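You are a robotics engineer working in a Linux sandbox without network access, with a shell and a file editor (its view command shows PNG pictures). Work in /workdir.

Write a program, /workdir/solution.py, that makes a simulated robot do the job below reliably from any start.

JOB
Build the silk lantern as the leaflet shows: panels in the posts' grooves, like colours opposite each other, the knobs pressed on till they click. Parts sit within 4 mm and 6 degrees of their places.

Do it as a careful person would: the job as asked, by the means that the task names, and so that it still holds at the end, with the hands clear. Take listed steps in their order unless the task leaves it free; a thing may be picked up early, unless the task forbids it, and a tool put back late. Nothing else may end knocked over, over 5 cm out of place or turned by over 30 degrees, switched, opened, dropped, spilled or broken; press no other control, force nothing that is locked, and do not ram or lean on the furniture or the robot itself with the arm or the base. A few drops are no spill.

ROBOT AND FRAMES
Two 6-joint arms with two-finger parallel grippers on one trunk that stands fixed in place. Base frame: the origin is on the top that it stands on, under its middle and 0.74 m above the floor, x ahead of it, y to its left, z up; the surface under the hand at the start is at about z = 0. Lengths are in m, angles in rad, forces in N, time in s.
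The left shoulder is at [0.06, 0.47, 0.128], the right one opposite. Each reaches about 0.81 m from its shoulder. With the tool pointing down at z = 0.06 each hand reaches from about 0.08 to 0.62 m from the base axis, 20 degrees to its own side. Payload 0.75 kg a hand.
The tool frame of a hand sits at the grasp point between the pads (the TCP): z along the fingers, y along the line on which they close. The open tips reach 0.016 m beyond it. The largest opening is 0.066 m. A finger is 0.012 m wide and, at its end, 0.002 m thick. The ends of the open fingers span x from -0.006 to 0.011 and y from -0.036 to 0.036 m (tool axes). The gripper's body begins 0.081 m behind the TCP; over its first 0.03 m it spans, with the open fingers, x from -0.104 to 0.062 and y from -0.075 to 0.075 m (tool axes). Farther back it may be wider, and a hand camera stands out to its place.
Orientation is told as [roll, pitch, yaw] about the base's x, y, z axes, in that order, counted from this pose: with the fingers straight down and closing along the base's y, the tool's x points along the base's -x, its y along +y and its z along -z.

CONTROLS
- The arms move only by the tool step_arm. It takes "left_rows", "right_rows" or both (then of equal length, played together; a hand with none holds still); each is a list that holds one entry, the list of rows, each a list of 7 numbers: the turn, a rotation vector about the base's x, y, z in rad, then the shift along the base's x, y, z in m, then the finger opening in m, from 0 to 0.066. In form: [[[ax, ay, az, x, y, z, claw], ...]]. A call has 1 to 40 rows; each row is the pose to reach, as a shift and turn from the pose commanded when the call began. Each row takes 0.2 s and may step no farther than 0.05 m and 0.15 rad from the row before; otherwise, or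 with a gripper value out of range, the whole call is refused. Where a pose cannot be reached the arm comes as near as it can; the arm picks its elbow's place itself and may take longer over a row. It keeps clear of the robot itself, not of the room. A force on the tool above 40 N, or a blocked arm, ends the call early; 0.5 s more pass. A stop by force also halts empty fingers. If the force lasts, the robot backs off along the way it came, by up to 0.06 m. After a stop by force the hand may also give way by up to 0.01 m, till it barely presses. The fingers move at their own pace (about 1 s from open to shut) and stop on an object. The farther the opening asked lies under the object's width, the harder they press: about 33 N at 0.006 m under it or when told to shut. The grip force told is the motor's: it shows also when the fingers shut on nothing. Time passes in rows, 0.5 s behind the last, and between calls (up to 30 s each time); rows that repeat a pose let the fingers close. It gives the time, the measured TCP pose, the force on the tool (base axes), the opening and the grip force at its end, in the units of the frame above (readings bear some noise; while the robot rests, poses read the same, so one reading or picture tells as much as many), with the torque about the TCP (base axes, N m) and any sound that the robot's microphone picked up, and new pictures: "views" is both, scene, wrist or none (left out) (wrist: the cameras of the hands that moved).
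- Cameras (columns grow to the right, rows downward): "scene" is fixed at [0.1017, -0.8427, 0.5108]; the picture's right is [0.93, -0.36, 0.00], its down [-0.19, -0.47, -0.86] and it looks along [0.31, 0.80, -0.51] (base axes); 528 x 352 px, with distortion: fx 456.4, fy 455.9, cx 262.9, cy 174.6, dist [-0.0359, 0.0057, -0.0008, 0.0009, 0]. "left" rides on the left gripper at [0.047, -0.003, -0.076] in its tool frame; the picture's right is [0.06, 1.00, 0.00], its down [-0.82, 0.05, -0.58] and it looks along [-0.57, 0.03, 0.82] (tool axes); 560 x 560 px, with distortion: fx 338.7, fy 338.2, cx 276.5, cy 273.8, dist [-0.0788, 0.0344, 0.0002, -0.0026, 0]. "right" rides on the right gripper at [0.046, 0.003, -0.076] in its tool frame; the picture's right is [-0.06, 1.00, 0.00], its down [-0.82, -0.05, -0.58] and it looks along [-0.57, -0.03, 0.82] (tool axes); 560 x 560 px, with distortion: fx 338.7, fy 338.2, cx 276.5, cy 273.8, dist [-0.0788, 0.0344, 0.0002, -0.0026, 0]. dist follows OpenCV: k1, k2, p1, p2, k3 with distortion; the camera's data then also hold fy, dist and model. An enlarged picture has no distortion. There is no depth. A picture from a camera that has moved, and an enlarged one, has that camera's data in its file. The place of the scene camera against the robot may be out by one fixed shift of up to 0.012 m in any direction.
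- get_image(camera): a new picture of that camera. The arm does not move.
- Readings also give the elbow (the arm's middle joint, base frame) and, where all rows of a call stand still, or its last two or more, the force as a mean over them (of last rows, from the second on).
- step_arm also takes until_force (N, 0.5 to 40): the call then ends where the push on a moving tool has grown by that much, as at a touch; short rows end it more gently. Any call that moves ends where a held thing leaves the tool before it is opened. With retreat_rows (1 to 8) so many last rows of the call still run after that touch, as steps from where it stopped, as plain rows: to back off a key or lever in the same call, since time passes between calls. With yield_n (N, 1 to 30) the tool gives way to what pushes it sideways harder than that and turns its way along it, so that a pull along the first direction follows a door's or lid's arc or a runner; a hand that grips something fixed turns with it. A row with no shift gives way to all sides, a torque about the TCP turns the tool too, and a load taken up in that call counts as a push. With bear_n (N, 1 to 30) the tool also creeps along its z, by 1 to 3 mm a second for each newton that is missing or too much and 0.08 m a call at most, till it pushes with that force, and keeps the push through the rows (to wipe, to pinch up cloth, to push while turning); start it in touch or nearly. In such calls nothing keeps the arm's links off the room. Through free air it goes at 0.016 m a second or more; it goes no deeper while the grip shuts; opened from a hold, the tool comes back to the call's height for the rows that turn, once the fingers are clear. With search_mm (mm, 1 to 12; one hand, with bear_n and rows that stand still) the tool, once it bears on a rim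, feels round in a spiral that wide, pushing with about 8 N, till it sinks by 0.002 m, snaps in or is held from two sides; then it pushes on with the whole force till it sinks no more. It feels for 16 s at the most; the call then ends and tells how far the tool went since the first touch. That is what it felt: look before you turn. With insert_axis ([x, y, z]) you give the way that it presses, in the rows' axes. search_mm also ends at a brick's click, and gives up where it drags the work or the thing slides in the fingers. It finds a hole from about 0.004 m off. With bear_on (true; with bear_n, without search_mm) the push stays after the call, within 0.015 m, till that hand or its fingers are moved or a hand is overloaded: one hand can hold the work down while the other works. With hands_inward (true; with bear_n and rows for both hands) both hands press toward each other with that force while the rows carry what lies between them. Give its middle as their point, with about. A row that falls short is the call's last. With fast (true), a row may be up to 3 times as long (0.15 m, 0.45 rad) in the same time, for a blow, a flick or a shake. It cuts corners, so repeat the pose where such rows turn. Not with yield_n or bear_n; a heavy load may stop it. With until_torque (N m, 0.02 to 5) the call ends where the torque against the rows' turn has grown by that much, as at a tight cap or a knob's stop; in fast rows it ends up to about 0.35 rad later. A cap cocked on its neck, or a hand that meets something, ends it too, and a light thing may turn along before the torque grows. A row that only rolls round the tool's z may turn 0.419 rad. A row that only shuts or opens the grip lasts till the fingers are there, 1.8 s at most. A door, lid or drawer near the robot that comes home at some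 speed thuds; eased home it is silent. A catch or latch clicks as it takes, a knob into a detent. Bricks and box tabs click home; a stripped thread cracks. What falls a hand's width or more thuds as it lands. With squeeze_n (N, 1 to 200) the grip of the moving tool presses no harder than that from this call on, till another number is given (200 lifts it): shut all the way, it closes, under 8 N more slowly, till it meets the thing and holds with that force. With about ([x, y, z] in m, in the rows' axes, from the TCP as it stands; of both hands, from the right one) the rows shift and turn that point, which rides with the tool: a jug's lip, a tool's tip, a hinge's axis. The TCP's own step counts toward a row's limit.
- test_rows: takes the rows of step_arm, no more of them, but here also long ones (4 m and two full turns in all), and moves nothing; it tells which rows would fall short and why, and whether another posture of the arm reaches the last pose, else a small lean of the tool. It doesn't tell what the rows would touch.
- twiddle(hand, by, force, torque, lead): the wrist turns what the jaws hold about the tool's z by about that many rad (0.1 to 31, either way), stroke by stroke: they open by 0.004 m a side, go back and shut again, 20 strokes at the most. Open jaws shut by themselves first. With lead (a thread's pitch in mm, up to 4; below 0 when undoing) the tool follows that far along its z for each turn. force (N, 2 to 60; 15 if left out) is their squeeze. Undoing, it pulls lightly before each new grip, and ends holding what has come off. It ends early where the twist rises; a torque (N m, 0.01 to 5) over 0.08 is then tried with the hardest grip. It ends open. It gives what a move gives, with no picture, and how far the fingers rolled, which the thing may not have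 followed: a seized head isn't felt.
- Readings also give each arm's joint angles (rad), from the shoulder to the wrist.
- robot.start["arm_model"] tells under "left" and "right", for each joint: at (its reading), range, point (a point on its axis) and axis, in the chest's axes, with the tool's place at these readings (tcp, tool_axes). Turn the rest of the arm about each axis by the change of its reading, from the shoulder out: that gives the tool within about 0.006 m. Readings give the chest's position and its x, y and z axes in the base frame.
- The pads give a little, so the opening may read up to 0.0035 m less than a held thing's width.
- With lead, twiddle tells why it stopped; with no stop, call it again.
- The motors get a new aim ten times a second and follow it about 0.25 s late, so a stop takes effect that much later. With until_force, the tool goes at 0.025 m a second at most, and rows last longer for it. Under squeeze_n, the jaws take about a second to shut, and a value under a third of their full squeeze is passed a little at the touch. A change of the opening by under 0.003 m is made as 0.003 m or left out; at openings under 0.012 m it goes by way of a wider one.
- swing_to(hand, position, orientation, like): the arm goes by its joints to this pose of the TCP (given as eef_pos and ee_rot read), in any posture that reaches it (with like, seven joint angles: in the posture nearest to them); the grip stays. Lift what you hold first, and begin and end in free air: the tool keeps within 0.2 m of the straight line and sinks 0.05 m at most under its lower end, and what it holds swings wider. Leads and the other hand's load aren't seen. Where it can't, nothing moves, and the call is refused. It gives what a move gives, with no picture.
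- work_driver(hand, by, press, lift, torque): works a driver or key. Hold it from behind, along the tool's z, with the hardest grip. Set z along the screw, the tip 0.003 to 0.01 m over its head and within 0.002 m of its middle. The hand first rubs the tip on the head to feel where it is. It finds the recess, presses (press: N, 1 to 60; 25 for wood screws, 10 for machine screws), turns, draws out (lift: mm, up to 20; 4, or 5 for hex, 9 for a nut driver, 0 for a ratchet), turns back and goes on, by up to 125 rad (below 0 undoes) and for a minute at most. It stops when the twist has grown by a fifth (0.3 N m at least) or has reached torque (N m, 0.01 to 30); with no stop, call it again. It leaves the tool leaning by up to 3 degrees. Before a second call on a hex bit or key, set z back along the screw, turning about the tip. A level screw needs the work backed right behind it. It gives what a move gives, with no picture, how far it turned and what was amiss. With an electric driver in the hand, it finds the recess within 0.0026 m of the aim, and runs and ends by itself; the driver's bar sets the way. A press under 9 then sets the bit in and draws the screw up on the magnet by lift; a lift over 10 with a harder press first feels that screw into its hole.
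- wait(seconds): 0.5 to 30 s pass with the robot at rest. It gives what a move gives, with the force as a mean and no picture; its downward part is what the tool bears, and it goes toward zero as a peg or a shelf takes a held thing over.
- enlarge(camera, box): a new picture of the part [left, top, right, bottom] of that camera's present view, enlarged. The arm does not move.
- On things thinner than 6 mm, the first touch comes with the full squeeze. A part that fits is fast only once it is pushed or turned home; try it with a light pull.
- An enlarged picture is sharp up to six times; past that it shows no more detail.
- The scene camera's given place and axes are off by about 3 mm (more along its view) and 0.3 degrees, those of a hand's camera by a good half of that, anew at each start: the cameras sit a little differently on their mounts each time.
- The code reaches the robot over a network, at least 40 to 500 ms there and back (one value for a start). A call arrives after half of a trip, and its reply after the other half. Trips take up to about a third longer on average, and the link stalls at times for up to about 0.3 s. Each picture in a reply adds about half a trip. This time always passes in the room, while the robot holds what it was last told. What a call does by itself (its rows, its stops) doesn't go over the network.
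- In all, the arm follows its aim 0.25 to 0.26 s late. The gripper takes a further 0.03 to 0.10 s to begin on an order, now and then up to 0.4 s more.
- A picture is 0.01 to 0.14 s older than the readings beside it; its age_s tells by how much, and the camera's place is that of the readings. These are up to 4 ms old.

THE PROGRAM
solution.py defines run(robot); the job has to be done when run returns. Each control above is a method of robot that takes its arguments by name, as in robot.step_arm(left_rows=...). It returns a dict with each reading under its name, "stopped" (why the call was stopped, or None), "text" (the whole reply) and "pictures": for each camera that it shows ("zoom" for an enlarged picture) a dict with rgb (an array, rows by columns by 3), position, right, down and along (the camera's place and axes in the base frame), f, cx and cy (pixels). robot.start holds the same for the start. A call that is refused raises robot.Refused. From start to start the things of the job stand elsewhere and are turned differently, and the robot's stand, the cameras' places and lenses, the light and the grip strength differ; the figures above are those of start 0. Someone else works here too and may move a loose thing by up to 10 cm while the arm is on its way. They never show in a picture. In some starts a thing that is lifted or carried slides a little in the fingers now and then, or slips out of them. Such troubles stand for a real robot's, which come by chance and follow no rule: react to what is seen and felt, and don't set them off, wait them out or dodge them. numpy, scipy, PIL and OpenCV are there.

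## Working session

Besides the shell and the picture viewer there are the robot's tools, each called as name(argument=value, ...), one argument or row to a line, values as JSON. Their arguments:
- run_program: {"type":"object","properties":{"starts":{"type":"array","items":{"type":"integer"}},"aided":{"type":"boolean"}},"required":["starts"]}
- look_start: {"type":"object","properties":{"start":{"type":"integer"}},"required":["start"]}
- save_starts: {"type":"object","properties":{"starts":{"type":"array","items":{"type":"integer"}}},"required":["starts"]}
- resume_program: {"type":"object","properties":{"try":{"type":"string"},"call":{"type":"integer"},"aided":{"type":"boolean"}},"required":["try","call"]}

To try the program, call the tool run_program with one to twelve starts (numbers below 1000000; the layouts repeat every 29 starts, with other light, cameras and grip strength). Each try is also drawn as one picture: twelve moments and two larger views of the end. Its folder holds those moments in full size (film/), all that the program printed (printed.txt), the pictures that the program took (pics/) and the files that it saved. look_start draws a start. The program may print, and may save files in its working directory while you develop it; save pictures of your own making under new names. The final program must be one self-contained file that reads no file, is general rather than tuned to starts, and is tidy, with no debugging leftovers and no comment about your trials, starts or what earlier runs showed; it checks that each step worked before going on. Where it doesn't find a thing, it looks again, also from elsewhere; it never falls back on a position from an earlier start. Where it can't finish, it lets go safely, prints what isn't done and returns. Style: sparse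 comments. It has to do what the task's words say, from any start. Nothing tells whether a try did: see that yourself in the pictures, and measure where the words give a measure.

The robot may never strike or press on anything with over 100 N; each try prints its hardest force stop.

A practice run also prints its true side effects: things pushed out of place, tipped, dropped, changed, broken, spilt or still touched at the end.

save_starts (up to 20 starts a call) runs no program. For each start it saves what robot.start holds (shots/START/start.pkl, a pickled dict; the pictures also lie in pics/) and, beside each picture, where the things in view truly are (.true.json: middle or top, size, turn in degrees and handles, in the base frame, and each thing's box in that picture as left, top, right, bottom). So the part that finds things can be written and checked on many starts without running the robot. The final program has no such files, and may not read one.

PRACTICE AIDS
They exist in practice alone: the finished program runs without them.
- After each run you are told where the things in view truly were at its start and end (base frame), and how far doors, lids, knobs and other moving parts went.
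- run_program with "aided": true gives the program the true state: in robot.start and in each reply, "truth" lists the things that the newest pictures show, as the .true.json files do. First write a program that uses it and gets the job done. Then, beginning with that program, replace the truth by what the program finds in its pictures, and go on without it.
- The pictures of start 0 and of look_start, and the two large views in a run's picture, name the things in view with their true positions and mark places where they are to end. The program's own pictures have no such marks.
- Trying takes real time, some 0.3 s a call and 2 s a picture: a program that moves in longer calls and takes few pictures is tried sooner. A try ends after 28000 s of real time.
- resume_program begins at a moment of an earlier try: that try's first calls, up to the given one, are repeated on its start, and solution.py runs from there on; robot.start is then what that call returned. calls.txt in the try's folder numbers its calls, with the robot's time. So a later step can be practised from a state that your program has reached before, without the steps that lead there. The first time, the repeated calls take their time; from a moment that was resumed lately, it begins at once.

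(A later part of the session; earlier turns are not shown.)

```bash
cd /workdir && sed -n 1,379p src/p3_arm.py
```

```text
# ---------------------------------------------------------------- the arms

WIDE = 0.066
FAR = 0.05


def read_pose(reply, side):
    return pose(reply[side + '_eef_pos'], Rotation.from_euler('xyz', reply[side + '_ee_rot']).as_matrix() @ TOOL_DOWN)


def picture_pose(picture):
    U, _, V = np.linalg.svd(np.array([picture['right'], picture['down'], picture['along']], float).T)
    return pose(picture['position'], U @ V)


def gap_table(shape, poses, others):
    """The distance, up to FAR, from a shape at each of these poses to each of the other (shape, pose) pairs."""
    table = np.full((len(poses), len(others)), FAR)
    for gap, (other, T) in zip(table.T, others):
        rel = inv(T) @ poses
        R, p = rel[:, :3, :3], rel[:, :3, 3]
        near = other.distance(R @ shape.middle + p) < shape.radius + FAR
        near[near] = shape.distance(((other.middle - p[near])[:, None] @ R[near])[:, 0]) < other.radius + FAR if near.any() else []
        if near.any():
            R, p = R[near], p[near, None]
            gap[near] = np.minimum(other.distance(shape.cloud @ R.transpose(0, 2, 1) + p).min(1),
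                                   shape.distance((other.cloud - p) @ R).min(1)).clip(max=FAR)
    return table


def gaps(shape, poses, others):
    return gap_table(shape, poses, others).min(1, initial=FAR)


class Arm:
    """Moves one arm by joint angles, leading each joint by as much as weight and friction hold it back."""

    STICK = np.array([2.8, 6.9, 4.8, 3.6, 3.5, 2.8]) * 1e-3
    DROOP = np.array([0, 20.0, 7.5, 8.5, 7.0, 0]) * 1e-3

    def __init__(self, robot, world, side):
        self.robot, self.world, self.side = robot, world, side
        self.chain = Chain(robot.start, side)
        self.command, self.in_step = read_pose(robot.start, side), False
        self.q = self.chain.solve(self.command)
        stand = Node(world, 'stand', None, pose(), spread(0.3, 2.5))
        self.tool = ToolNode(world, side, stand, self.chain, self.q)
        mount = inv(self.command) @ picture_pose(robot.start['pictures'][side])
        self.camera = Node(world, 'camera', self.tool, mount, spread(0.2, (1.8, 1.8, 3)))
        self.camera.table = []
        self.fingers = [Node(world, 'finger', self.tool, pose(), shape=finger_shape(s)) for s in (-1, 1)]
        self.palm = Node(world, 'palm', self.tool, pose(), shape=palm_shape())
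        self.links = [Node(world, 'link', None, pose(), shape=plain_shape((-42, -45, -45), (42, 45, 300), BLACK)) for _ in 'ab']
        self.learned, self.way = np.zeros((2, 6)), np.zeros(6)
        self.claw, self.held, self.sounds = WIDE, None, ''
        self.note(robot.start)

    def note(self, reply):
        self.reply = reply
        self.sounds += reply.get('heard') or ''
        q = self.chain.solve(read_pose(reply, self.side))
        self.world.joints_moved(self.tool, q)
        self.stand_at(q, reply[self.side + '_opening'])

    def stand_at(self, q, opening):
        self.q = self.tool.q = q
        self.opening = opening
        for sign, finger in zip((-1, 1), self.fingers):
            finger.T = pose(Y * sign * (opening + 1.5 * MM * (self.claw == 0)) / 2)
        for link, T in zip(self.links, self.link_poses(q)):
            link.T = T

    @contextlib.contextmanager
    def imagine(self, q, opening):
        before = self.q, self.opening
        self.stand_at(q, opening)
        try:
            yield
        finally:
            self.stand_at(*before)

    def link_poses(self, q):
        _, axes, points = self.chain.links(q)
        along = unit(points[2:4] - points[1:3])
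        return [pose(p, np.c_[np.cross(axes[1], z), axes[1], z]) for p, z in zip(points[1:3], along)]

    def pose(self):
        return self.tool.pose()

    def force(self):
        return np.array(self.reply[self.side + '_ft_force'])

    def pads(self):
        """The middle of the pads, as a pose in the held part."""
        return inv(self.held.T) @ pose(Z * 6 * MM)

    def lead(self, q, way):
        droop = np.r_[0, self.tool.loads(q), 0] * self.DROOP
        learned = self.learned.mean(0) + way * (self.learned[1] - self.learned[0]) / 2
        return way * (self.STICK + 0.32 * np.abs(droop)) - droop + learned

    def resume(self):
        """Sets the commanded pose anew, since it is unknown at the start and after a stop."""
        T = self.chain.forward(self.q + self.lead(self.q, 0))
        angles = Rotation.from_matrix(T[:3, :3] @ TOOL_DOWN.T).as_euler('xyz')
        try:
            self.note(self.robot.swing_to(hand=self.side, position=T[:3, 3].tolist(), orientation=angles.tolist(),
                                          like=list(self.reply[self.side + '_joint angles'])))
        except self.robot.Refused:
            return
        self.command, self.in_step = T, not self.reply['stopped']

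    def send(self, commands, **options):
        """Plays commanded joint angles, a row each. False if the call was stopped."""
        commands = self.spaced(commands)
        for first in range(0, len(commands), 40):
            poses = [self.chain.forward(q) for q in commands[first:first + 40]]
            back = self.command[:3, :3].T
            rows = [np.r_[turn_of(T[:3, :3] @ back), T[:3, 3] - self.command[:3, 3], self.claw].tolist() for T in poses]
            self.note(self.robot.step_arm(**{self.side + '_rows': [rows]}, **options))
            self.command = poses[-1]
            cut_short = self.reply['stopped'] or 'out of reach' in self.reply['text']
            if cut_short:
                self.command, self.in_step = read_pose(self.reply, self.side), False
            self.check_grip()
            if cut_short:
                return False
        return True

    def check_grip(self):
        if self.held and (self.reply['stopped'] or self.reply[self.side + '_grip_force'] < 6):
            self.note(self.robot.wait(seconds=1.5))
        if self.held and self.opening < 1.5 * MM:
            part, self.held = self.held, None
            fall = apply(part.pose(), part.shape.cloud)[:, 2].min()
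            self.world.place(part, None, shifted(part.pose(), -Z * fall), np.zeros(6))
            raise Astray(part, 'slipped out of the hand')

    def spaced(self, commands):
        """Adds rows wherever one would step too far."""
        out, last = [], self.chain.solve(self.command)
        for q in commands:
            A, B = self.chain.forward(last), self.chain.forward(q)
            count = max(norm(B[:3, 3] - A[:3, 3]) / 0.042, norm(turn_of(inv(A) @ B)) / 0.13, np.abs(q - last).max() / 0.13, 1)
            out += list(np.linspace(last, q, int(np.ceil(count)) + 1)[1:])
            last = q
        return out

    def follow(self, path, step=0.03, learn=0.5, rest=0, **options):
        """Goes through the joint angles of path in rows of at most step (m), easing in and out."""
        if not self.in_step:
            self.resume()
        points = [self.q]
        for q in path:
            A, B = self.chain.forward(points[-1]), self.chain.forward(q)
            count = max(norm(B[:3, 3] - A[:3, 3]) / step, norm(q - points[-1]) / min(0.11, 8 * step), 1)
            leg = np.linspace(points[-1], q, int(np.ceil(count)) + 1)
            if step > 0.012 and np.abs(leg[1] - leg[0]).max() > 0.02 and len(path) < 8:
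                leg = np.r_[leg[:1], [0.6 * leg[0] + 0.4 * leg[1]], leg[1:-1], q + np.outer((0.45, 0.15, 0), leg[-2] - q)]
            points += list(leg[1:])
        way, commands = self.way, []
        for before, q in zip(points, points[1:]):
            way = np.clip(way + (q - before) / 0.8e-3, -1, 1)
            commands.append(q + self.lead(q, way))
        self.way = way
        arrived = self.send(commands + commands[-1:] * rest, **options)
        if arrived and self.in_step:
            miss = learn * np.clip(points[-1] - self.q, -0.012, 0.012) * np.abs(way)
            self.learned = np.clip(self.learned + miss * np.where(np.array([way < 0, way > 0]), 1, 0.3), -0.02, 0.02)
        return arrived

    def grip(self, claw, squeeze=200):
        if not self.in_step:
            self.resume()
        self.claw = claw
        self.note(self.robot.step_arm(**{self.side + '_rows': [[[0, 0, 0, 0, 0, 0, claw]] * 2]}, squeeze_n=squeeze))

    def straight(self, T, step=0.012, **options):
        """Moves the tool along a straight line, as far as it reaches."""
        A = self.pose()
        for share in (1, 0.8, 0.6, 0.4, 0.2):
            path = self.line(A, blend(A, T, share), -0.03)
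            if path is not None:
                return self.follow(path[1:], step, **options) and share == 1
        return False

    def rise(self, height, step=0.012):
        return self.straight(shifted(self.pose(), Z * height), step, learn=0)

    def glide(self, poses):
        """Goes through poses just above the table in short moves, keeping to their height."""
        lift = 0
        for A, B in zip(poses, poses[1:]):
            for share in np.linspace(0, 1, int(norm((A - B)[:3, 3]) / 0.012) + 2)[1:]:
                T = blend(A, B, share)
                arrived = self.straight(shifted(T, Z * lift), 0.005, learn=0.3)
                lift += 0.7 * MM * (not arrived or self.force()[2] > 10) - 0.5 * np.clip((self.pose() - T)[2, 3], -2 * MM, 2 * MM)
                say('  glide', (self.pose() - T)[:3, 3] / MM, lift / MM, self.force())

    def settle(self, T, points, within, tries=8, above=Z):
        """Comes down on the pose T until these points of the tool are near their places, seen from above.

        Each joint arrives the way that it will go on. It sticks and jumps, so this takes a few tries.
        """
        for count in range(tries):
            q = self.tool.joints_for(T)
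            if self.chain.room(q) < -0.03:
                raise Trouble('a place is out of reach of the %s arm' % self.side)
            down = q - self.tool.joints_for(shifted(T, above * 4 * MM))
            back = q - np.sign(down) * np.maximum(np.abs(down), 0.005)
            self.follow([back, back, q], step=0.0015, learn=0.6 if count == 0 else 0.3)
            miss = norm(np.cross(apply(self.pose(), points) - apply(T, points), above)).max()
            if miss < within * (1 + 0.12 * count):
                break
        return miss

    def look(self):
        self.view = View(self.robot.get_image(camera=self.side)['pictures'][self.side], self.camera).balance(self.world)
        return self.view

    def zoom(self, points, least=110):
        """An enlarged picture round these points, or None if they are out of view."""
        seen = apply(inv(self.camera.pose()), points)
        pixels = self.view.pixels(seen)
        pixels = pixels[self.view.inside(pixels, 0) & (seen[:, 2] > 0)]
        if not len(pixels):
            return None
        size = np.clip(np.ptp(pixels, axis=0).max() + 30, least, self.view.size.min())
        corner = np.clip((pixels.min(0) + pixels.max(0) - size) / 2, 0, self.view.size - size)
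        box = [int(v) for v in (*corner, *(corner + size))]
        view = View(self.robot.enlarge(camera=self.side, box=box)['pictures']['zoom'], self.camera)
        return view.balance(self.world)

    # ------------------------------------------------------------ free paths

    def hand(self, T, opening):
        """The (shape, pose) of the fingers and the palm, with the tool at T."""
        return [(f.shape, T @ pose(Y * sign * opening / 2)) for f, sign in zip(self.fingers, (-1, 1))] + [(self.palm.shape, T)]

    def clearances(self, qs, ignore=(), opening=None, load=None, floor=0.0):
        """How far each piece of the arm is from each thing, at each of these joint angles. load is (body, its pose in the tool)."""
        if load is None and self.held and self.held not in ignore:
            load = self.held, self.held.T
        tools = np.array([self.tool.pose_at(q) for q in qs])
        links = np.array([self.link_poses(q) for q in qs])
        hand = self.hand(tools, max(self.opening, self.claw) if opening is None else opening)
        parts = [(*piece, extra) for piece, extra in zip(hand, (0, 0, 6 * MM))] + [(self.links[1].shape, links[:, 1], 10 * MM)]
        if load:
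            parts.append((load[0].shape, tools @ load[1], 0))
        others = [(b.shape, b.pose()) for b in self.world.bodies()
                  if not (b.within(self.tool) or b in self.links or b in ignore or (load and b is load[0]))]
        others += self.world.keep_out.values()
        tables = []
        for shape, poses, extra in parts:
            lowest = (poses[:, 2, :3] @ shape.cloud.T).min(1) + poses[:, 2, 3]
            tables.append(np.c_[gap_table(shape, poses, others), lowest - floor] - extra)
        return np.hstack(tables)

    def clearance(self, *arguments, **options):
        return self.clearances(*arguments, **options).min(1)

    def route(self, goal, margin=0.022):
        """A joint path to the goal that keeps clear of things, and of the table where it can."""
        ends = np.array([self.q, goal])
        for floor in (0.07, 0.03, 0.0):
            if (self.clearance(ends, floor=floor) >= np.minimum(self.clearance(ends), margin)).all():
                break
        end_gaps = self.clearances(ends, floor=floor) - 1.5 * MM

        def free(a, b):
            qs = np.linspace(a, b, int(norm(a - b) / 0.035) + 2)
            away = np.maximum(norm(qs[:, None] - ends) - 0.15, 0)
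            need = np.minimum((end_gaps + 0.04 * away[..., None]).min(1), margin)
            return all((self.clearances(qs[k::4], floor=floor) >= need[k::4]).all() for k in (2, 0, 1, 3) if k < len(qs))

        for extra in (0.015, 0):
            end_gaps = np.minimum(end_gaps, end_gaps.min(1, keepdims=True) + extra)
            path = list(ends) if free(*ends) else self.detour(ends, free)
            if path:
                return (self.lowered(path, free) if self.held else path)[1:]
        raise Trouble('no free way for the %s arm' % self.side)

    def detour(self, ends, free):
        trees = [[[q]] for q in ends]
        for count in range(450):
            mine, other = trees[count % 2], trees[1 - count % 2]
            if count < 40 or RNG.random() < 0.3:
                T = self.chain.forward(mine[RNG.integers(len(mine))][-1])
                q = self.chain.solve(shifted(T, RNG.normal(size=3) * 0.03 + Z * RNG.uniform(0, 0.15)))
            else:
                q = ends[0] + RNG.random() * (ends[1] - ends[0]) + RNG.normal(size=6) * 0.4
            q = np.clip(q, self.chain.low + 0.06, self.chain.high - 0.06)
            branch = min(mine, key=lambda path: norm(path[-1] - q))
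            q = branch[-1] + (q - branch[-1]) * min(1, 0.6 / (norm(q - branch[-1]) + 1e-9))
            if not free(branch[-1], q):
                continue
            mine.append(branch + [q])
            rest = min(other, key=lambda path: norm(path[-1] - q))
            if free(q, rest[-1]):
                path = (mine[-1] + rest[::-1])[::1 if count % 2 == 0 else -1]
                short = path[:1]
                while len(path) > 1:
                    k = next(k for k in range(len(path) - 1, 0, -1) if k == 1 or free(path[0], path[k]))
                    path = path[k:]
                    short.append(path[0])
                return short
        return None

    def lowered(self, path, free):
        """Bends a path so that the load stays low and well inside the table."""
        middle = apply(self.held.T, self.held.shape.middle)

        def risk(a, b):
            points = np.array([apply(self.chain.forward(q), middle) for q in np.linspace(a, b, 6)])
            outside = norm(points[:, :2] - np.clip(points[:, :2], (0.24, -0.35), (0.42, 0.05)))
            danger = 1 + (points[:, 2] / 0.17) ** 3 + (outside / 0.07) ** 2
            return (norm(np.diff(points, axis=0)) + 0.01 * norm(a - b)) @ (danger[1:] + danger[:-1])

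        for _ in range(2):
            k = np.argmax(norm(np.diff(path, axis=0)))
            if norm(path[k + 1] - path[k]) > 0.6:
                path.insert(k + 1, (path[k] + path[k + 1]) / 2)
        for k in np.tile(np.arange(1, len(path) - 1), 120):
            a, q, b = path[k - 1:k + 2]
            new = q + RNG.random() ** 2 * (RNG.normal(size=6) * (0.1, 0.12, 0.12, 0.3, 0.2, 0.3) + ((a + b) / 2 - q) * RNG.random())
            if self.chain.room(new) > 0.05 and risk(a, new) + risk(new, b) < 0.995 * (risk(a, q) + risk(q, b)) and free(a, new) and free(new, b):
                path[k] = new
        return path

    def travel(self, goal):
        if goal is None:
            raise Trouble('a place is out of reach of the %s arm' % self.side)
        for _ in range(3):
            if self.follow(self.route(goal), learn=0.25):
                return
            self.rise(0.02)
        raise Trouble('the %s arm is held up' % self.side)

    def strain(self, T):
        """How awkward a pose is for the arm; infinite where it is out of reach."""
        true = self.chain.solve(inv(self.tool.parent.pose()) @ T)
        q = true - self.tool.T[:6]
        room = np.minimum(q - self.chain.low, self.chain.high - q)
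        if room.min() < 0.035:
            return np.inf
        return np.exp(-room / (0.1, 0.1, 0.15, 0.1, 0.08, 0.15)).sum() + 0.1 * q[3] ** 2 + 0.02 * q[5] ** 2

    def line(self, A, B, margin=0.0):
        """Joint angles along a straight line of the tool, or None where it is out of reach."""
        count = int(max(norm(B[:3, 3] - A[:3, 3]) / 0.015, norm(turn_of(inv(A) @ B)) / 0.1)) + 1
        qs = [self.tool.joints_for(blend(A, B, t), margin) for t in np.linspace(0, 1, count + 1)]
        if any(q is None for q in qs) or np.abs(np.diff(qs, axis=0)).max() > 0.5:
            return None
        return qs

    def viewpoint(self, target, distance, way, within, floor, ignore):
        """Joint angles from which the camera sees the target along about this way."""
        aim = self.camera.T[:3, :3] @ unit([0, -0.2, 1])
        out = target - self.chain.shoulder
        found = []
        for lean, side, roll, scale in RNG.uniform((-1.4, -0.5, -2.9, 0.88), (0.3, 0.5, 2.9, 1.12), (900, 4)):
            R = rot_z(np.arctan2(out[1], out[0])) @ rot_y(lean) @ rot_x(side) @ rot_z(roll) @ TOOL_DOWN
            off = np.arccos(np.clip(R @ aim @ unit(way), -1, 1))
            if off < within:
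                q = self.tool.joints_for(pose(target - R @ (aim * distance * scale + self.camera.T[:3, 3]), R), 0.1)
                if q is not None:
                    found.append((2 * off + 0.35 * norm(q - self.q) + 2 * abs(scale - 1), q))
        for _, q in sorted(found, key=lambda pair: pair[0])[:60]:
            if self.clearance([q], floor=floor)[0] > 0.03 and self.sees(q, target, ignore):
                return q
        return None

    def sees(self, q, target, ignore):
        camera = self.tool.pose_at(q) @ self.camera.T
        others = [b for b in self.world.bodies() if not (b.within(self.tool) or b in self.links or b in ignore)]
        ray = apply(inv(camera), target)
        return cast(others, camera, ray[None] / ray[2])[0][0] > ray[2] - 0.015
```

```bash
cd /workdir && sed -n 1,350p src/p4_scene.py
```

```text
# ---------------------------------------------------------------- what is where

HALF = np.arange(0, 180, 4) * DEG
ON_TABLE = spread((0.01, 0.01, 3), (4, 4, 0.05))
NUDGED = spread((0.01, 0.01, 0.3), (0.5, 0.5, 0.01))
IN_STAND = {'post': spread((0.3, 0.3, 1), (0.6, 0.6, 0.2)), 'panel': spread((1.8, 0.2, 0.3), (0.7, 2.5, 0.2))}
IN_HOLDER = [pose(c * 0.03 / PITCH + Z * STAND_FLOOR) for c in CORNERS]
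COUNTS = {'base': 1, 'candle': 1, 'holder': 1, 'panel': 4, 'frame': 1, 'knob': 4}

TURNED = np.arange(-44, 45, 4) * DEG
LYING = {'candle': pose((-0.024, 0, 0.019), rot_y(90 * DEG)), 'knob': pose((-0.012, 0, 0.0082), rot_y(81.6 * DEG)),
         'post': pose((-0.068, 0, 0.01), rot_y(90 * DEG)), 'panel': pose((0, 0.057, 0.0025), rot_x(90 * DEG))}


def leaflet_shape():
    s = Shape()
    s.solid([(x, y, z) for y in (-215, 215) for x, z in ((-3, 0), (125, 270), (200, 270), (200, 0))], PAPER)
    return s.done()


def leaflet_pattern():
    """Bare table before its foot and beside it, paper behind."""
    x, y = np.meshgrid(*[np.arange(-100, 101) * CELL / MM] * 2)
    before = (x > -25) & (x < -3) & (np.abs(y) < 205)
    behind = (x > 2) & (x < 16) & (np.abs(y) < 205)
    beside = (x > 2) & (x < 16) & (np.abs(np.abs(y) - 232) < 12)
    kernel = (behind / behind.sum() - 0.8 * before / before.sum() - 0.2 * beside / beside.sum()).astype(np.float32)
    return [(WAX, 0.0, kernel), (TABLE, 0.0, -kernel)]


def groove_turn(world, views, T):
    """The quarter turn that lays the grooves of a post at T where its faces show dark middles, and whether that is sure."""
    votes, counts = np.zeros(4), np.full(4, 15)
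    for view, k in itertools.product(views, range(4)):
        F = inv(view.pose()) @ T @ pose(R=rot_z(k * np.pi / 2))
        eye = inv(F)[:3, 3] - X * 0.01
        if eye[0] < max(0.02, 0.4 * abs(eye[1])):
            continue
        points = apply(F, np.array([(10, y, z) for z in range(30, 135, 5) for y in (-6.6, 0, 6.6)]) * MM)
        pixels = view.pixels(points)
        depth = cast(world.bodies(), view.pose(), points / points[:, 2:], 0.3 * MM)[0]
        good = ((depth > points[:, 2] - 2 * MM) & view.inside(pixels)).reshape(-1, 3).all(1)
        light = pick_up(view.tones, pixels[None])[0, :, 0].reshape(-1, 3)[good]
        votes[k] += (np.clip(np.minimum(light[:, 0], light[:, 2]) - light[:, 1], -0.1, 0.4) - 0.1).sum()
        counts[k] += good.sum()
    fits = np.array([np.roll([1, 1, -1, -1], k) @ (votes / counts) for k in range(4)])
    return pose(R=rot_z(fits.argmax() * np.pi / 2)), np.diff(np.sort(fits))[-1] > 0.15


def unrest(shape, T, others):
    """How far a thing at T is from resting on the table and the others: sunk in, or short of support on some side."""
    mine, theirs = apply(T, shape.cloud), np.concatenate([apply(S, other.cloud) for other, S in others])
    gap = np.min([mine[:, 2]] + [other.distance(apply(inv(S), mine)) for other, S in others], axis=0)
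    gap = np.r_[gap, shape.distance(apply(inv(T), theirs))]
    beyond = (np.r_[mine, theirs] - apply(T, shape.middle)) @ ring(1, 0, 16).T > -4 * MM
    return max(-gap.min(), np.where(beyond, gap[:, None], FAR).min(0).max())


class Scene:
    """Finds the parts and keeps track of them."""

    def __init__(self, robot):
        self.robot, self.world = robot, World()
        self.right, self.left = Arm(robot, self.world, 'right'), Arm(robot, self.world, 'left')
        self.shapes = {'base': base_shape(), 'candle': candle_shape(), 'post': post_shape(), 'frame': frame_shape(),
                       'knob': knob_shape(), **{colour: panel_shape(colour) for colour in (PINK, TEAL, SILK)}}
        self.shapes['plain post'] = post_shape(())
        self.shapes['holder'] = compound([(self.shapes['plain post'], T) for T in IN_HOLDER])
        self.parts, self.views, self.base = [], [], None
        self.leaflet = Node(self.world, 'leaflet', None, pose())
        for name, low, high in (('unseen', (100, -650, 0), (800, 800, 172)), ('back', (560, -650, 0), (900, 800, 265)),
                                ('other work', (150, 290, 0), (800, 800, 60)), ('other stand', (450, 270, 0), (800, 800, 170)),
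                                ('other leaflet', (560, 250, 0), (800, 800, 270)), ('pole', (-150, -45, 0), (42, 45, 600))):
            self.world.keep_out[name] = plain_shape(low, high, BLACK), pose()
        for arm in (self.right, self.left):
            self.world.keep_out[arm.side] = foot_shape(), pose(arm.chain.shoulder)

    def all(self, name):
        return [part for part in self.parts if part.name == name]

    def add(self, name, T, sigma=ON_TABLE, kind=None, parent=None):
        self.parts.append(Node(self.world, name, parent, T, sigma, self.shapes[kind or name]))
        return self.parts[-1]

    def refit(self, views, parts):
        """Fits parts to earlier views, one after the other."""
        found = []
        for view in views:
            tool, now = view.camera.parent, view.camera.parent.q
            self.world.joints_moved(tool, view.q)
            found += fit(self.world, [view], parts).values()
            self.world.joints_moved(tool, now)
        return np.array(found)

    def take_in(self, view):
        """Uses one more view of the survey; the base is the first thing to be looked for."""
        self.views.append(view)
        if self.base is None:
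            score, T = Plan([view]).search(pattern([(self.shapes['base'], pose())], [0.027]), TURNED, 1)[0]
            if score < 0.75:
                return
            self.base = self.add('base', T, spread((0.01, 0.01, 4), (25, 25, 0.05)))
            self.refit(self.views[::-1], [self.base])
        else:
            fit(self.world, [view], self.parts)

    def find_parts(self, panels):
        """Looks through the views so far for what is still missing."""
        plan = Plan(self.views)
        score, T = plan.search(leaflet_pattern(), np.arange(-24, 25, 3) * DEG, 1)[0]
        if score > 0.5:
            self.leaflet.T, self.leaflet.shape = T, leaflet_shape()
            self.world.keep_out.pop('back', None)
            plan.bar(self.leaflet.shape, T)
        for name, least, heights, yaws in (('frame', 0.6, [0.009], TURNED), ('candle', 0.42, [0.025, 0.046, 0.056], [0]),
                                           ('knob', 0.5, [0.018], [0]), ('holder', 0.42, [0.09, 0.135, 0.156], TURNED)):
            for score, T in plan.search(pattern([(self.shapes[name], pose())], heights), yaws, 6, 0.02):
                if score > least and len(self.all(name)) < COUNTS[name] and self.vacant(T, 0.02):
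                    self.add(name, T)
        if panels and not self.all('panel'):
            self.find_panels(plan)
        self.parts.sort(key=lambda part: -part.shape.radius)
        self.refit(self.views, self.parts)

    def vacant(self, T, room):
        return all(norm((part.pose() - T)[:2, 3]) > room for part in self.parts)

    def find_panels(self, plan):
        parts = [(self.shapes[SILK], pose(Z * STAND_FLOOR))]
        cuts = pattern(parts, [0.07, 0.1, 0.118], WOOD) + pattern(parts, [0.1], SILK)
        first = plan.search(cuts, HALF, 1)[0][1]
        row = [(score, T) for score, T in plan.search(cuts, yaw_of(first) + np.arange(-2, 3, 2) * DEG, 12, 0.028)
               if score > 0.25 and abs((inv(first) @ T)[0, 3]) < 0.015 and norm((T - first)[:2, 3]) < 0.16][:4]
        offsets = np.sort([(inv(first) @ T)[:3, 3] for _, T in row], axis=0)
        if len(row) < 4 or np.abs(np.diff(offsets[:, 1]) - 0.046).max() > 0.014:
            return
        T = first @ pose((np.median(offsets[:, 0]), offsets[:, 1].mean(), 0))
        rack = Node(self.world, 'rack', None, T, ON_TABLE, plain_shape((-58, -90, 0), (58, 90, 28), PINE))
        panels = [self.add('panel', pose((0, y, STAND_FLOOR)), IN_STAND['panel'], SILK, rack)
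                  for y in offsets[:, 1] - offsets[:, 1].mean()]
        saved, results = self.world.snapshot(), []
        for swing in (0, -5, 5, -10, 10):
            self.world.restore(saved)
            rack.T = T @ pose(R=rot_z(swing * DEG))
            shares, marks = self.refit(self.views[::-1], panels).T
            results.append((shares @ marks / (marks.sum() + 1), self.world.snapshot()))
            if results[-1][0] > 0.7:
                break
        say('rack', [result[0] for result in results])
        self.world.restore(max(results, key=lambda result: result[0])[1])
        pinkness = np.array([self.pinkness(panel) for panel in panels])
        say('pinkness', pinkness)
        for panel, value in zip(panels, pinkness):
            panel.shape = self.shapes[PINK if value > np.median(pinkness) else TEAL]
        if np.diff(np.sort(pinkness))[1] < 0.25:
            self.parts = [part for part in self.parts if part not in panels]
            for node in (rack, *panels):
                node.shape = None

    def pinkness(self, panel):
        sums = {}
        for colour in (PINK, TEAL):
            panel.shape = self.shapes[colour]
            sums[colour] = np.array([colour_match(self.world, view, panel) for view in self.views])
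        return np.average(sums[PINK][:, 0] - sums[TEAL][:, 0], weights=sums[PINK][:, 1] + 1)

    def track(self, views, parts, doubts, about=None, good=1.55, by_colour=True):
        """Fits parts, with ever wider doubt about the first, until they fit well.

        Gives how well (up to 2), or None if they are out of sight.
        """
        world, results = self.world, []
        saved = world.snapshot()
        for sigma in doubts:
            world.restore(saved)
            world.doubt(parts[0], sigma, about)
            shares, marks = self.refit(views, parts).T
            colours, areas = np.array([colour_match(world, view, parts[0]) for view in views]).T
            seen = marks.sum() > 5 and areas.sum() > 60
            score = shares @ marks / (marks.sum() + 0.1)
            score += colours @ areas / (areas.sum() + 1) if by_colour else score
            results.append((seen * score - 0.04 * len(results), seen, world.snapshot()))
            say('   track', parts[0].name, shares, marks.astype(int), colours, areas.astype(int))
            if results[-1][0] > good or not results[0][1]:
                break
        score, seen, state = max(results, key=lambda result: result[0])
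        world.restore(state if score > 1.0 else saved)
        return score if seen else None

    def peek(self, arm, target, distance, way=-Z, within=45 * DEG, ignore=(), floor=0.07):
        """Takes the camera to where it sees the target, and gives its view; None if there is no such place."""
        if not arm.held:
            arm.claw = WIDE
        q = arm.viewpoint(np.array(target), distance, way, within, floor, ignore)
        if q is None:
            return None
        arm.travel(q)
        return arm.look()

    def park(self, arm):
        q = arm.chain.solve(pose(arm.chain.shoulder + (0.24, 0, 0.17), TOOL_DOWN))
        if norm(q - arm.q) > 0.05:
            arm.travel(q)

    def survey(self):
        right, left = self.right, self.left
        for arm in (left, right):
            arm.resume()
            arm.rise(max(0.005, 0.26 - arm.pose()[2, 3]))
        self.park(left)
        for jitter in (0, 0.05, 0.08):
            for arm, targets in ((right, ((0.3, -0.22), (0.2, -0.2), (0.24, -0.45), (0.42, -0.48), (0.58, -0.44), (0.5, -0.22),
                                          (0.42, -0.02), (0.22, 0.0))), (left, ((0.27, -0.02), (0.33, -0.12), (0.3, 0.12), (0.45, 0.08)))):
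                for number, target in enumerate(targets):
                    view = self.peek(arm, np.r_[target + RNG.normal(size=2) * jitter, 0.03], 0.4)
                    if view:
                        if number < 2 and not jitter:
                            fit(self.world, [view], arm.fingers)
                        self.take_in(view)
                self.park(arm)
                self.find_parts(panels=arm is left)
            missing = [name for name, count in COUNTS.items() if len(self.all(name)) < count]
            if not missing:
                break
        else:
            raise Trouble('not found: ' + ', '.join(missing))
        del self.world.keep_out['unseen']
        holder = self.all('holder')[0]
        turns = self.find_grooves(holder, IN_HOLDER, self.views)
        self.parts.remove(holder)
        holder.shape = plain_shape((-50, -50, 0), (50, 50, 28), PINE)
        for T, turn in zip(IN_HOLDER, turns):
            self.add('post', T @ turn, IN_STAND['post'], parent=holder)

    def find_grooves(self, body, posts, earlier=()):
        """Looks from near at the posts that stand at these poses in a body. Gives the quarter turn of each."""
        right, middle, views = self.right, body.pose()[:3, 3], []
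        ways = [body.pose()[:3, :3] @ unit(c) for c in CORNERS]
        for way in sorted(ways, key=lambda way: way @ (right.chain.shoulder - middle)):
            view = self.peek(right, middle + Z * 0.1, 0.24, unit(way * 0.6 - Z), 20 * DEG, [body])
            if view:
                self.track([view], [body], [ON_TABLE * 0.5, ON_TABLE * 2])
                views.append(view)
            turns, sure = zip(*(groove_turn(self.world, [*views, *earlier], body.pose() @ T) for T in posts))
            if all(sure) and len(views) > 1:
                break
        return turns

    # ------------------------------------------------------------ lost things

    def circle(self, thing, middle, radius, count, distance, floor):
        """Views of points round a middle, each looking inward."""
        views = []
        for angle in RNG.uniform(0, 7) + np.arange(count) * 2 * np.pi / count:
            outward = rot_z(angle)[:, 0]
            target = np.clip(middle + radius * outward, (0.1, -0.52, 0.01), (0.56, 0.2, 0.17))
            arm, other = (self.left, self.right) if target[1] > 0 and not self.left.held else (self.right, self.left)
            self.park(other)
            view = self.peek(arm, target, distance, -Z - 0.5 * outward, 50 * DEG, [part for part in self.parts if part.within(thing)], floor)
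            if view:
                fit(self.world, [view], [part for part in self.parts if not part.within(thing.parent or thing)
                                         and part.shape.radius > 0.04 and not isinstance(part.parent, ToolNode)])
                views.append(view)
        return views

    def seek(self, thing, homes):
        """Looks in ever wider circles for a thing that has fallen or was moved. homes are (parent, pose) to try first."""
        near, views = apply(thing.pose(), thing.shape.middle) * (1, 1, 0) + Z * 0.03, []
        for radius, count in ((0.05, 3), (0.14, 4), (0.25, 6), (0.36, 8)):
            views += self.circle(thing, near, radius, count, 0.32, 0.15)
            if not views:
                continue
            for closer in range(4):
                sure = self.recognise(thing, homes, views)
                if closer and sure > 1.4 - 0.15 * closer:
                    self.park(self.left)
                    return
                if sure < 0.4 or closer == 3:
                    break
                views += self.circle(thing, apply(thing.pose(), thing.shape.middle), 0, 2, 0.17 + thing.shape.radius, 0.07)
            score = None if thing is self.base else self.track(views[-count:], [self.base], [NUDGED * 5])
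            if score is not None and score < 1.05:
                self.seek(self.base, [])
        raise Defeat('cannot find the ' + thing.name)

    def evidence(self, node, views):
        bodies = [body for body in self.world.bodies() if body.shape.stuff[0] != BLACK]
        shape = compound([(body.shape, inv(node.pose()) @ body.pose()) for body in bodies
                          if body.within(node) and body.shape.stuff[0] != PINE])
        return Evidence(views, [body for body in bodies if not (body.within(node) or body.within(self.left.tool))], shape)

    def choose(self, node, trials, evidence, views, freely=0):
        """Puts a node at the best of the trials (parent, pose, doubt, favour). Gives how sure that is; over 1 will do.

        The best so far is then tried again freely, so many times.
        """
        world, saved = self.world, self.world.snapshot()
        others = world.things(but=[part for part in world.bodies() if part.within(node)])
        best = -9, 0, saved, None
        for trial in trials + [None] * freely:
            parent, T, sigma, favour = trial or (None, best[3], spread(9, 0.15 * node.shape.radius / MM), 0)
            if T is None:
                break
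            world.restore(saved)
            world.place(node, parent, T, np.zeros(6))
            if evidence.scores(node.pose()[None])[0] < 0.08:
                continue
            middle = apply(node.pose(), node.shape.middle)
            clearest = sorted(views, key=lambda view: -evidence.worth(view, middle))[:4]
            edges = self.track(clearest, [part for part in self.parts if part.within(node)], [sigma], node.level(), by_colour=False) or 0
            colours = evidence.scores(node.pose()[None])[0]
            if not parent and norm(middle[:2] - self.base.pose()[:2, 3]) > 0.025:
                favour -= 20 * np.clip(unrest(node.shape, node.pose(), others) - 4 * MM, 0, 0.012)
            say('   guess', node.name, favour, edges, colours, apply(node.pose(), node.shape.middle) * 1000, node.pose()[:3, 2])
            if colours + 0.5 * edges + favour > best[0]:
                best = colours + 0.5 * edges + favour, min(colours / 0.3, edges / 1.1), world.snapshot(), node.pose()
        world.restore(best[2])
        return best[1]

    def recognise(self, thing, homes, views):
        """Puts a lost thing, and the stand that it is in, where they fit the views best. Gives how sure that is."""
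        stand, sure = thing if thing is self.base else thing.parent, 0
        if stand:
            evidence = self.evidence(stand, views)
            trials = [(None, T, ON_TABLE * 1.5, 0) for T in evidence.search(stand.T[:3, :3], 40 * DEG)]
            sure = self.choose(stand, [(None, stand.T, NUDGED, 0.15), *trials], evidence, views)
        if thing is not stand:
            if thing.name == 'post':
                thing.shape = self.shapes['plain post']
            evidence = self.evidence(thing, views)
            rests, small = evidence.search(np.eye(3)), thing.name == 'knob'
            if small:
                rests += evidence.search(rot_y(np.pi))
            if thing.name in LYING:
                lying = LYING[thing.name]
                rests += [T @ inv(lying) @ pose(R=rot_z(angle * DEG)) @ lying for T in evidence.search(lying[:3, :3])
                          for angle in range(0, 360, 45 if small else 90)]
            trials = [(parent, T, spread((tilt, tilt, 1), (tilt, tilt, tilt)), 0.1 + 0.1 * bool(parent) - 0.02 * tilt)
                      for parent, T in homes for tilt in (0.7, 3)]
            trials += [(None, T, spread((3, 3, 20), (3, 3, 0.7)) if small else spread((0.01, 0.01, 6), (4, 4, 0.05)), 0.1) for T in rests]
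            trials += [(None, T, spread(6, 4), 0) for T in [thing.pose(), *evidence.search()]]
            sure = self.choose(thing, trials, evidence, views, 4)
            if thing.name == 'post' and thing.parent:
                thing.shape = self.shapes['post']
            if thing.name in ('panel', 'frame') and thing.pose()[2, 2] < 0:
                self.world.place(thing, None, thing.pose() @ pose(2 * thing.shape.middle, rot_y(np.pi)), spread(1, 1))
        say('note', 'found', thing.name, sure, apply(thing.pose(), thing.shape.middle) * 1000, tilt_of(thing.pose()) / DEG)
        return sure
```

```bash
cd /workdir && sed -n 585,663p src/p2_vision.py; grep -n "def search" src/p*.py; sed -n 380,402p src/p2_vision.py; for n in 61 227 272 333 353 380 428 448 458; do sed -n "$((n-1)),$((n+2))p" src/p5_grasps.py; echo ...; done
```

```text
# ---------------------------------------------------------------- finding things that are lost

class Evidence:
    """What some views show that the known bodies do not explain. It tells where a lost shape may lie."""

    def __init__(self, views, known, shape):
        self.shape, self.views, self.seeds = shape, [], []
        self.points, self.layer, stuffs = shape.samples()
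        for view in views:
            T, rays = view.pose(), view.rays(view.grid)
            depth, who, stuff = (v.reshape(view.who.shape) for v in cast(known, T, rays.reshape(-1, 3), -1.5 * MM))
            x, y, z = np.moveaxis(apply(T, rays * depth[..., None]), -1, 0)
            valid = (view.open[2::4, 2::4] > 0.99) & (x > 0) & (x < 0.78) & (y > -0.555) & (y < 0.27) & (z < 0.2) & (stuff != PAPER)
            usual = sum((stuff == s) * view.shows(s, view.grid) for s in np.unique(stuff))
            telling = np.stack([valid & (cv2.dilate(np.uint8(stuff == s), np.ones((3, 3))) == 0) for s in stuffs], -1)
            gain = np.stack([view.shows(s, view.grid) for s in stuffs], -1)
            gain = np.float32(telling * ((gain + (gain * telling).max(-1, keepdims=True)) / 2 - usual[..., None]))
            gains = [cv2.GaussianBlur(gain, (0, 0), blur).reshape(gain.shape) for blur in (1.6, 0.5)]
            self.views.append((view, inv(T), [np.pad(v, ((1, 1), (1, 1), (0, 0))) for v in (*gains, telling, depth[..., None])]))
            hits = np.argwhere((gain > 0.3) & (rays @ T[2, :3] < -0.1)[..., None])
            for i, j, layer in hits[RNG.integers(len(hits), size=3000)] if len(hits) else ():
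                ray = T[:3, :3] @ rays[i, j]
                self.seeds.append((*(T[:3, 3] + ray * (0.19 * RNG.random() ** 2 - T[2, 3]) / ray[2]), layer))

    def tally(self, points, layer, sharp):
        """For each point: how much the views speak for its material there, and how many of them could."""
        total = count = 0
        for view, T, (*gains, telling, depth) in self.views:
            seen = apply(T, points)
            j, i = np.moveaxis(np.clip(view.pixels(seen) / 4 + 1, 0, len(depth) - 1).astype(int), -1, 0)
            shown = (seen[..., 2] > 0.02) & (seen[..., 2] < depth[i, j, 0] + 5 * MM)
            total, count = total + shown * gains[sharp][i, j, layer], count + shown * telling[i, j, layer] * 1.0
        return total, count

    def scores(self, poses, sharp=1):
        total, count = self.tally(self.points @ poses[:, :3, :3].transpose(0, 2, 1) + poses[:, None, :3, 3], self.layer, sharp)
        return total.mean(1) / (count.mean(1) + 0.7)

    def worth(self, view, point):
        """How well a view shows a point."""
        seen = apply(inv(view.pose()), point)
        pixel = view.pixels(seen)
        return view.inside(pixel, 20) * pick_up(view.open, pixel[None, None])[0, 0] * (seen[2] > 0.05) / norm(seen)

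    def search(self, rest=None, swing=np.pi):
        """The likeliest poses: anyhow, or on the table in the orientation rest, turned by up to swing."""
        seeds, n, rests = np.array(self.seeds).reshape(-1, 4), 6000, rest is not None
        if not len(seeds):
            return []
        total, shown = self.tally(seeds[:, :3], seeds[:, 3].astype(int), 0)
        seeds = seeds[np.argsort(-total / (shown + 1))[RNG.integers(len(seeds) // 8 + 1, size=n)]]
        mates = self.points[(RNG.random((n, len(self.layer))) + (self.layer == seeds[:, 3:])).argmax(1)]
        poses, corners = np.tile(np.eye(4), (n, 1, 1)), self.shape.cloud[ConvexHull(self.shape.cloud).vertices]
        turns = Rotation.from_rotvec(np.outer(RNG.uniform(-swing, swing, n), Z)).as_matrix()
        poses[:, :3, :3] = turns @ rest if rests else Rotation.from_quat(RNG.normal(size=(n, 4))).as_matrix()
        poses[:, :3, 3] = seeds[:, :3] - (poses[:, :3, :3] @ mates[..., None])[..., 0]

        def judge(poses, sharp):
            lowest = (poses[:, 2, :3] @ corners.T).min(1) + poses[:, 2, 3]
            poses[:, 2, 3] -= lowest if rests else np.minimum(lowest, 0)
            return self.scores(poses, sharp) - (0 if rests else 0.5 * np.maximum(lowest - BASE_TOP, 0))

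        poses = poses[np.argsort(-judge(poses, 0))[:48]]
        for step in np.geomspace(0.014, 0.001, 12):
            moves = RNG.normal(size=(len(poses), 30, 6)) * step * RNG.random((len(poses), 30, 1)) * (np.arange(30) > 0)[:, None]
            turns = moves[..., :3].reshape(-1, 3) * (Z if rests else 1) * min(1.5 / self.shape.radius, 50)
            tried = np.repeat(poses, 30, 0)
            middles = tried[:, :3, :3] @ self.shape.middle + tried[:, :3, 3] + moves[..., 3:].reshape(-1, 3)
            tried[:, :3, :3] = Rotation.from_rotvec(turns).as_matrix() @ tried[:, :3, :3]
            tried[:, :3, 3] = middles - tried[:, :3, :3] @ self.shape.middle
            scores = judge(tried, int(step < 0.005)).reshape(-1, 30)
            order = np.argsort(-scores.max(1))[:max(12, len(poses) - 4)]
            poses = tried[order * 30 + scores.argmax(1)[order]]
        found = []
        for T in poses:
            if all(norm(apply(T, self.points)[:, None] - apply(other, self.points)).min(1).mean() > 0.15 * self.shape.radius for other in found):
                found.append(T)
        return found[:2 if rests else 5]
src/p2_vision.py:378:    def search(self, cover, rounds=5, count=900):
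src/p2_vision.py:570:    def search(self, cuts, yaws=(0.0,), count=6, apart=0.025):
src/p2_vision.py:630:    def search(self, rest=None, swing=np.pi):
        chosen = RNG.choice(len(self), 130, p=self.share ** -0.5 / np.sum(self.share ** -0.5))
        pixels, J = (v[chosen] for v in self.project())
        values, vectors = np.linalg.eigh(cover)
        root = vectors * np.sqrt(np.maximum(values, 0))
        J = J @ root
        scale, axes = np.linalg.eigh(np.einsum('nij,nik->jk', J, J) / len(J))
        scale = np.sqrt(np.maximum(scale, 1e-6))
        normal = self.normal[chosen, None]
        z = RNG.normal(size=(3 * count, 6)) * np.where(scale > 1.5, 1.3, 0)
        z[0] = 0
        for blur in np.array([5.0, 3.0, 3.0, 1.6, 1.6])[-rounds:]:
            at = pixels[:, None] + (J @ axes @ z.T).transpose(0, 2, 1)
            gx, gy = (pick_up(s, at) for s in self.view.slope(blur))
            across, lengthwise = gx * normal[..., :1] + gy * normal[..., 1:], gx * normal[..., 1:] - gy * normal[..., :1]
            g = np.maximum(self.strength(across, chosen) - 0.7 * norm(lengthwise), 0)
            score = (g / (g + 0.25)).mean(0) - 0.004 * (z ** 2).sum(1)
            best = z[np.argsort(-score)[:count // 20]]
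            z = np.repeat(best, 20, 0)
            z[1:] += RNG.normal(size=(len(z) - 1, 6)) * np.minimum(0.5 * blur / scale, 0.6)
        return root @ axes @ best[0]


def fit(world, views, bodies):
    heights = {'post': (68, 40, 100, 15, 123), 'candle': (24, 38, 10), 'knob': (17,)}[name]
    for yaw, lean, z in itertools.product(np.arange(0, 360, 90 if name == 'post' else 30), (90, 70, 110, -90, -70, -110, 135, -135), heights):
        yield grasp((0, 0, z), yaw * DEG, lean, 5), (abs(lean) / 20 - 4.5) ** 2 + abs(z - heights[0]) / 50

...
    kind, reach, T = KINDS['panel'], Reach(arm), part.pose()
    ways = sorted(((G, cost + reach.strain(T @ G, kind.lift)) for G, cost in (*side_grasps(), *corner_grasps())), key=lambda way: way[1])
    return list(itertools.islice(((G, cost) for G, cost in ways
                                  if cost < np.inf and reach.free(T @ G, kind.lift, kind.open, part)), 20))
...
        for G, cost in ways:
            if min(apply(T @ G, finger.shape.cloud + Y * side * kind.open / 2)[:, 2].min() for finger, side in zip(arm.fingers, (-1, 1))) > -2 * MM:
                options.append((cost + toward.strain(T @ G, kind.lift) + up.strain(T @ G, 0.06) / 2 + 0.4 * RNG.random(), G, toward, up))
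    options = sorted((option for option in options if option[0] < 8), key=lambda option: option[0])
...
        steps = np.c_[steps, share * np.array((7, 10, 12, 14, 15, 10) if self.wall else (19, 19, 19, 19, 16, 0))]
        return [self.tool(*step) for step in [steps[0], *np.concatenate(np.linspace(steps[:-1], steps[1:], count + 1, axis=1)[:, 1:])]]


...
            stops = [Scoop(other, frame @ pose(X * gap, rot_z(np.pi)), half, side).tool(lean=52, yaw=0) for side in (-1, 1)]
            stops = [(works(other, [T @ pose(-Z * 0.03), shifted(T, Z * 0.03), T], Scoop.OPEN, part) / 2, shifted(T, Z * MM)) for T in stops]
        cost, stop = min(stops, key=lambda pair: pair[0])
        for lean, side, way, rise in itertools.product((0, 10), (-1, 1), (-1, 1), (35, 60) if wall else (30,)) if cost < np.inf else ():
...
        """Each (cost, the tool's pose in a frame)."""
        turns = itertools.product((0, 180), (13, -8, -25), [0]) if opening else itertools.product(range(0, 360, 60), (20, -15), (0, -25, 25))
        for yaw, lean, sideways in turns:
            R = rot_x(sideways * DEG) @ rot_y(-lean * DEG) @ rot_z(yaw * DEG) @ TOOL_DOWN
...
        far, y = -x / np.cos(skew), y - x * np.tan(skew)
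        if abs(skew) < 50 * DEG and -4 * MM < far < 0.2 and abs(y - corner[1]) < width - 0.025 and (abs(y) < width - 6 * MM or abs(skew) < 0.1):
            yield 0.12 + far, [frame] + [W @ pose(Y * y, rot_z(skew * share)) @ pose(-corner) for share in (1, 0.5, 0)], wall

...
            if len(path) < 4 and not (path and path[-1].opening and len(path[-1].frames) == 2 and half == path[-1].half):
                queue.extend((cost + more, k, wall, path + [Push(frames, half)]) for more, frames, wall in strokes(frame, half, walls)
                             if on_table(frames[-1]))
        queue.sort(key=lambda item: -item[0] - (0 if item[2] else 1.1 * off_middle(item[3][-1].frames[-1])))
...
        key = (*np.rint(end[:2, 3] / 0.025), round(yaw_of(end) / 0.3), wall)
        openings = (SPREAD, 0.0) if cost < 0.3 and len(push.frames) == 2 and norm((end - push.frames[0])[:2, 3]) < 0.06 else (SPREAD,)
        if key not in seen and passes(push.half, push.frames, part.world.obstacles(but=[part, wall, *light])) and push.assign(arms, part, openings):
            best = min([best] + [(effort, path[0]) for effort, _ in scoops(arms, part, end, walls)], key=lambda pair: pair[0])
...
```

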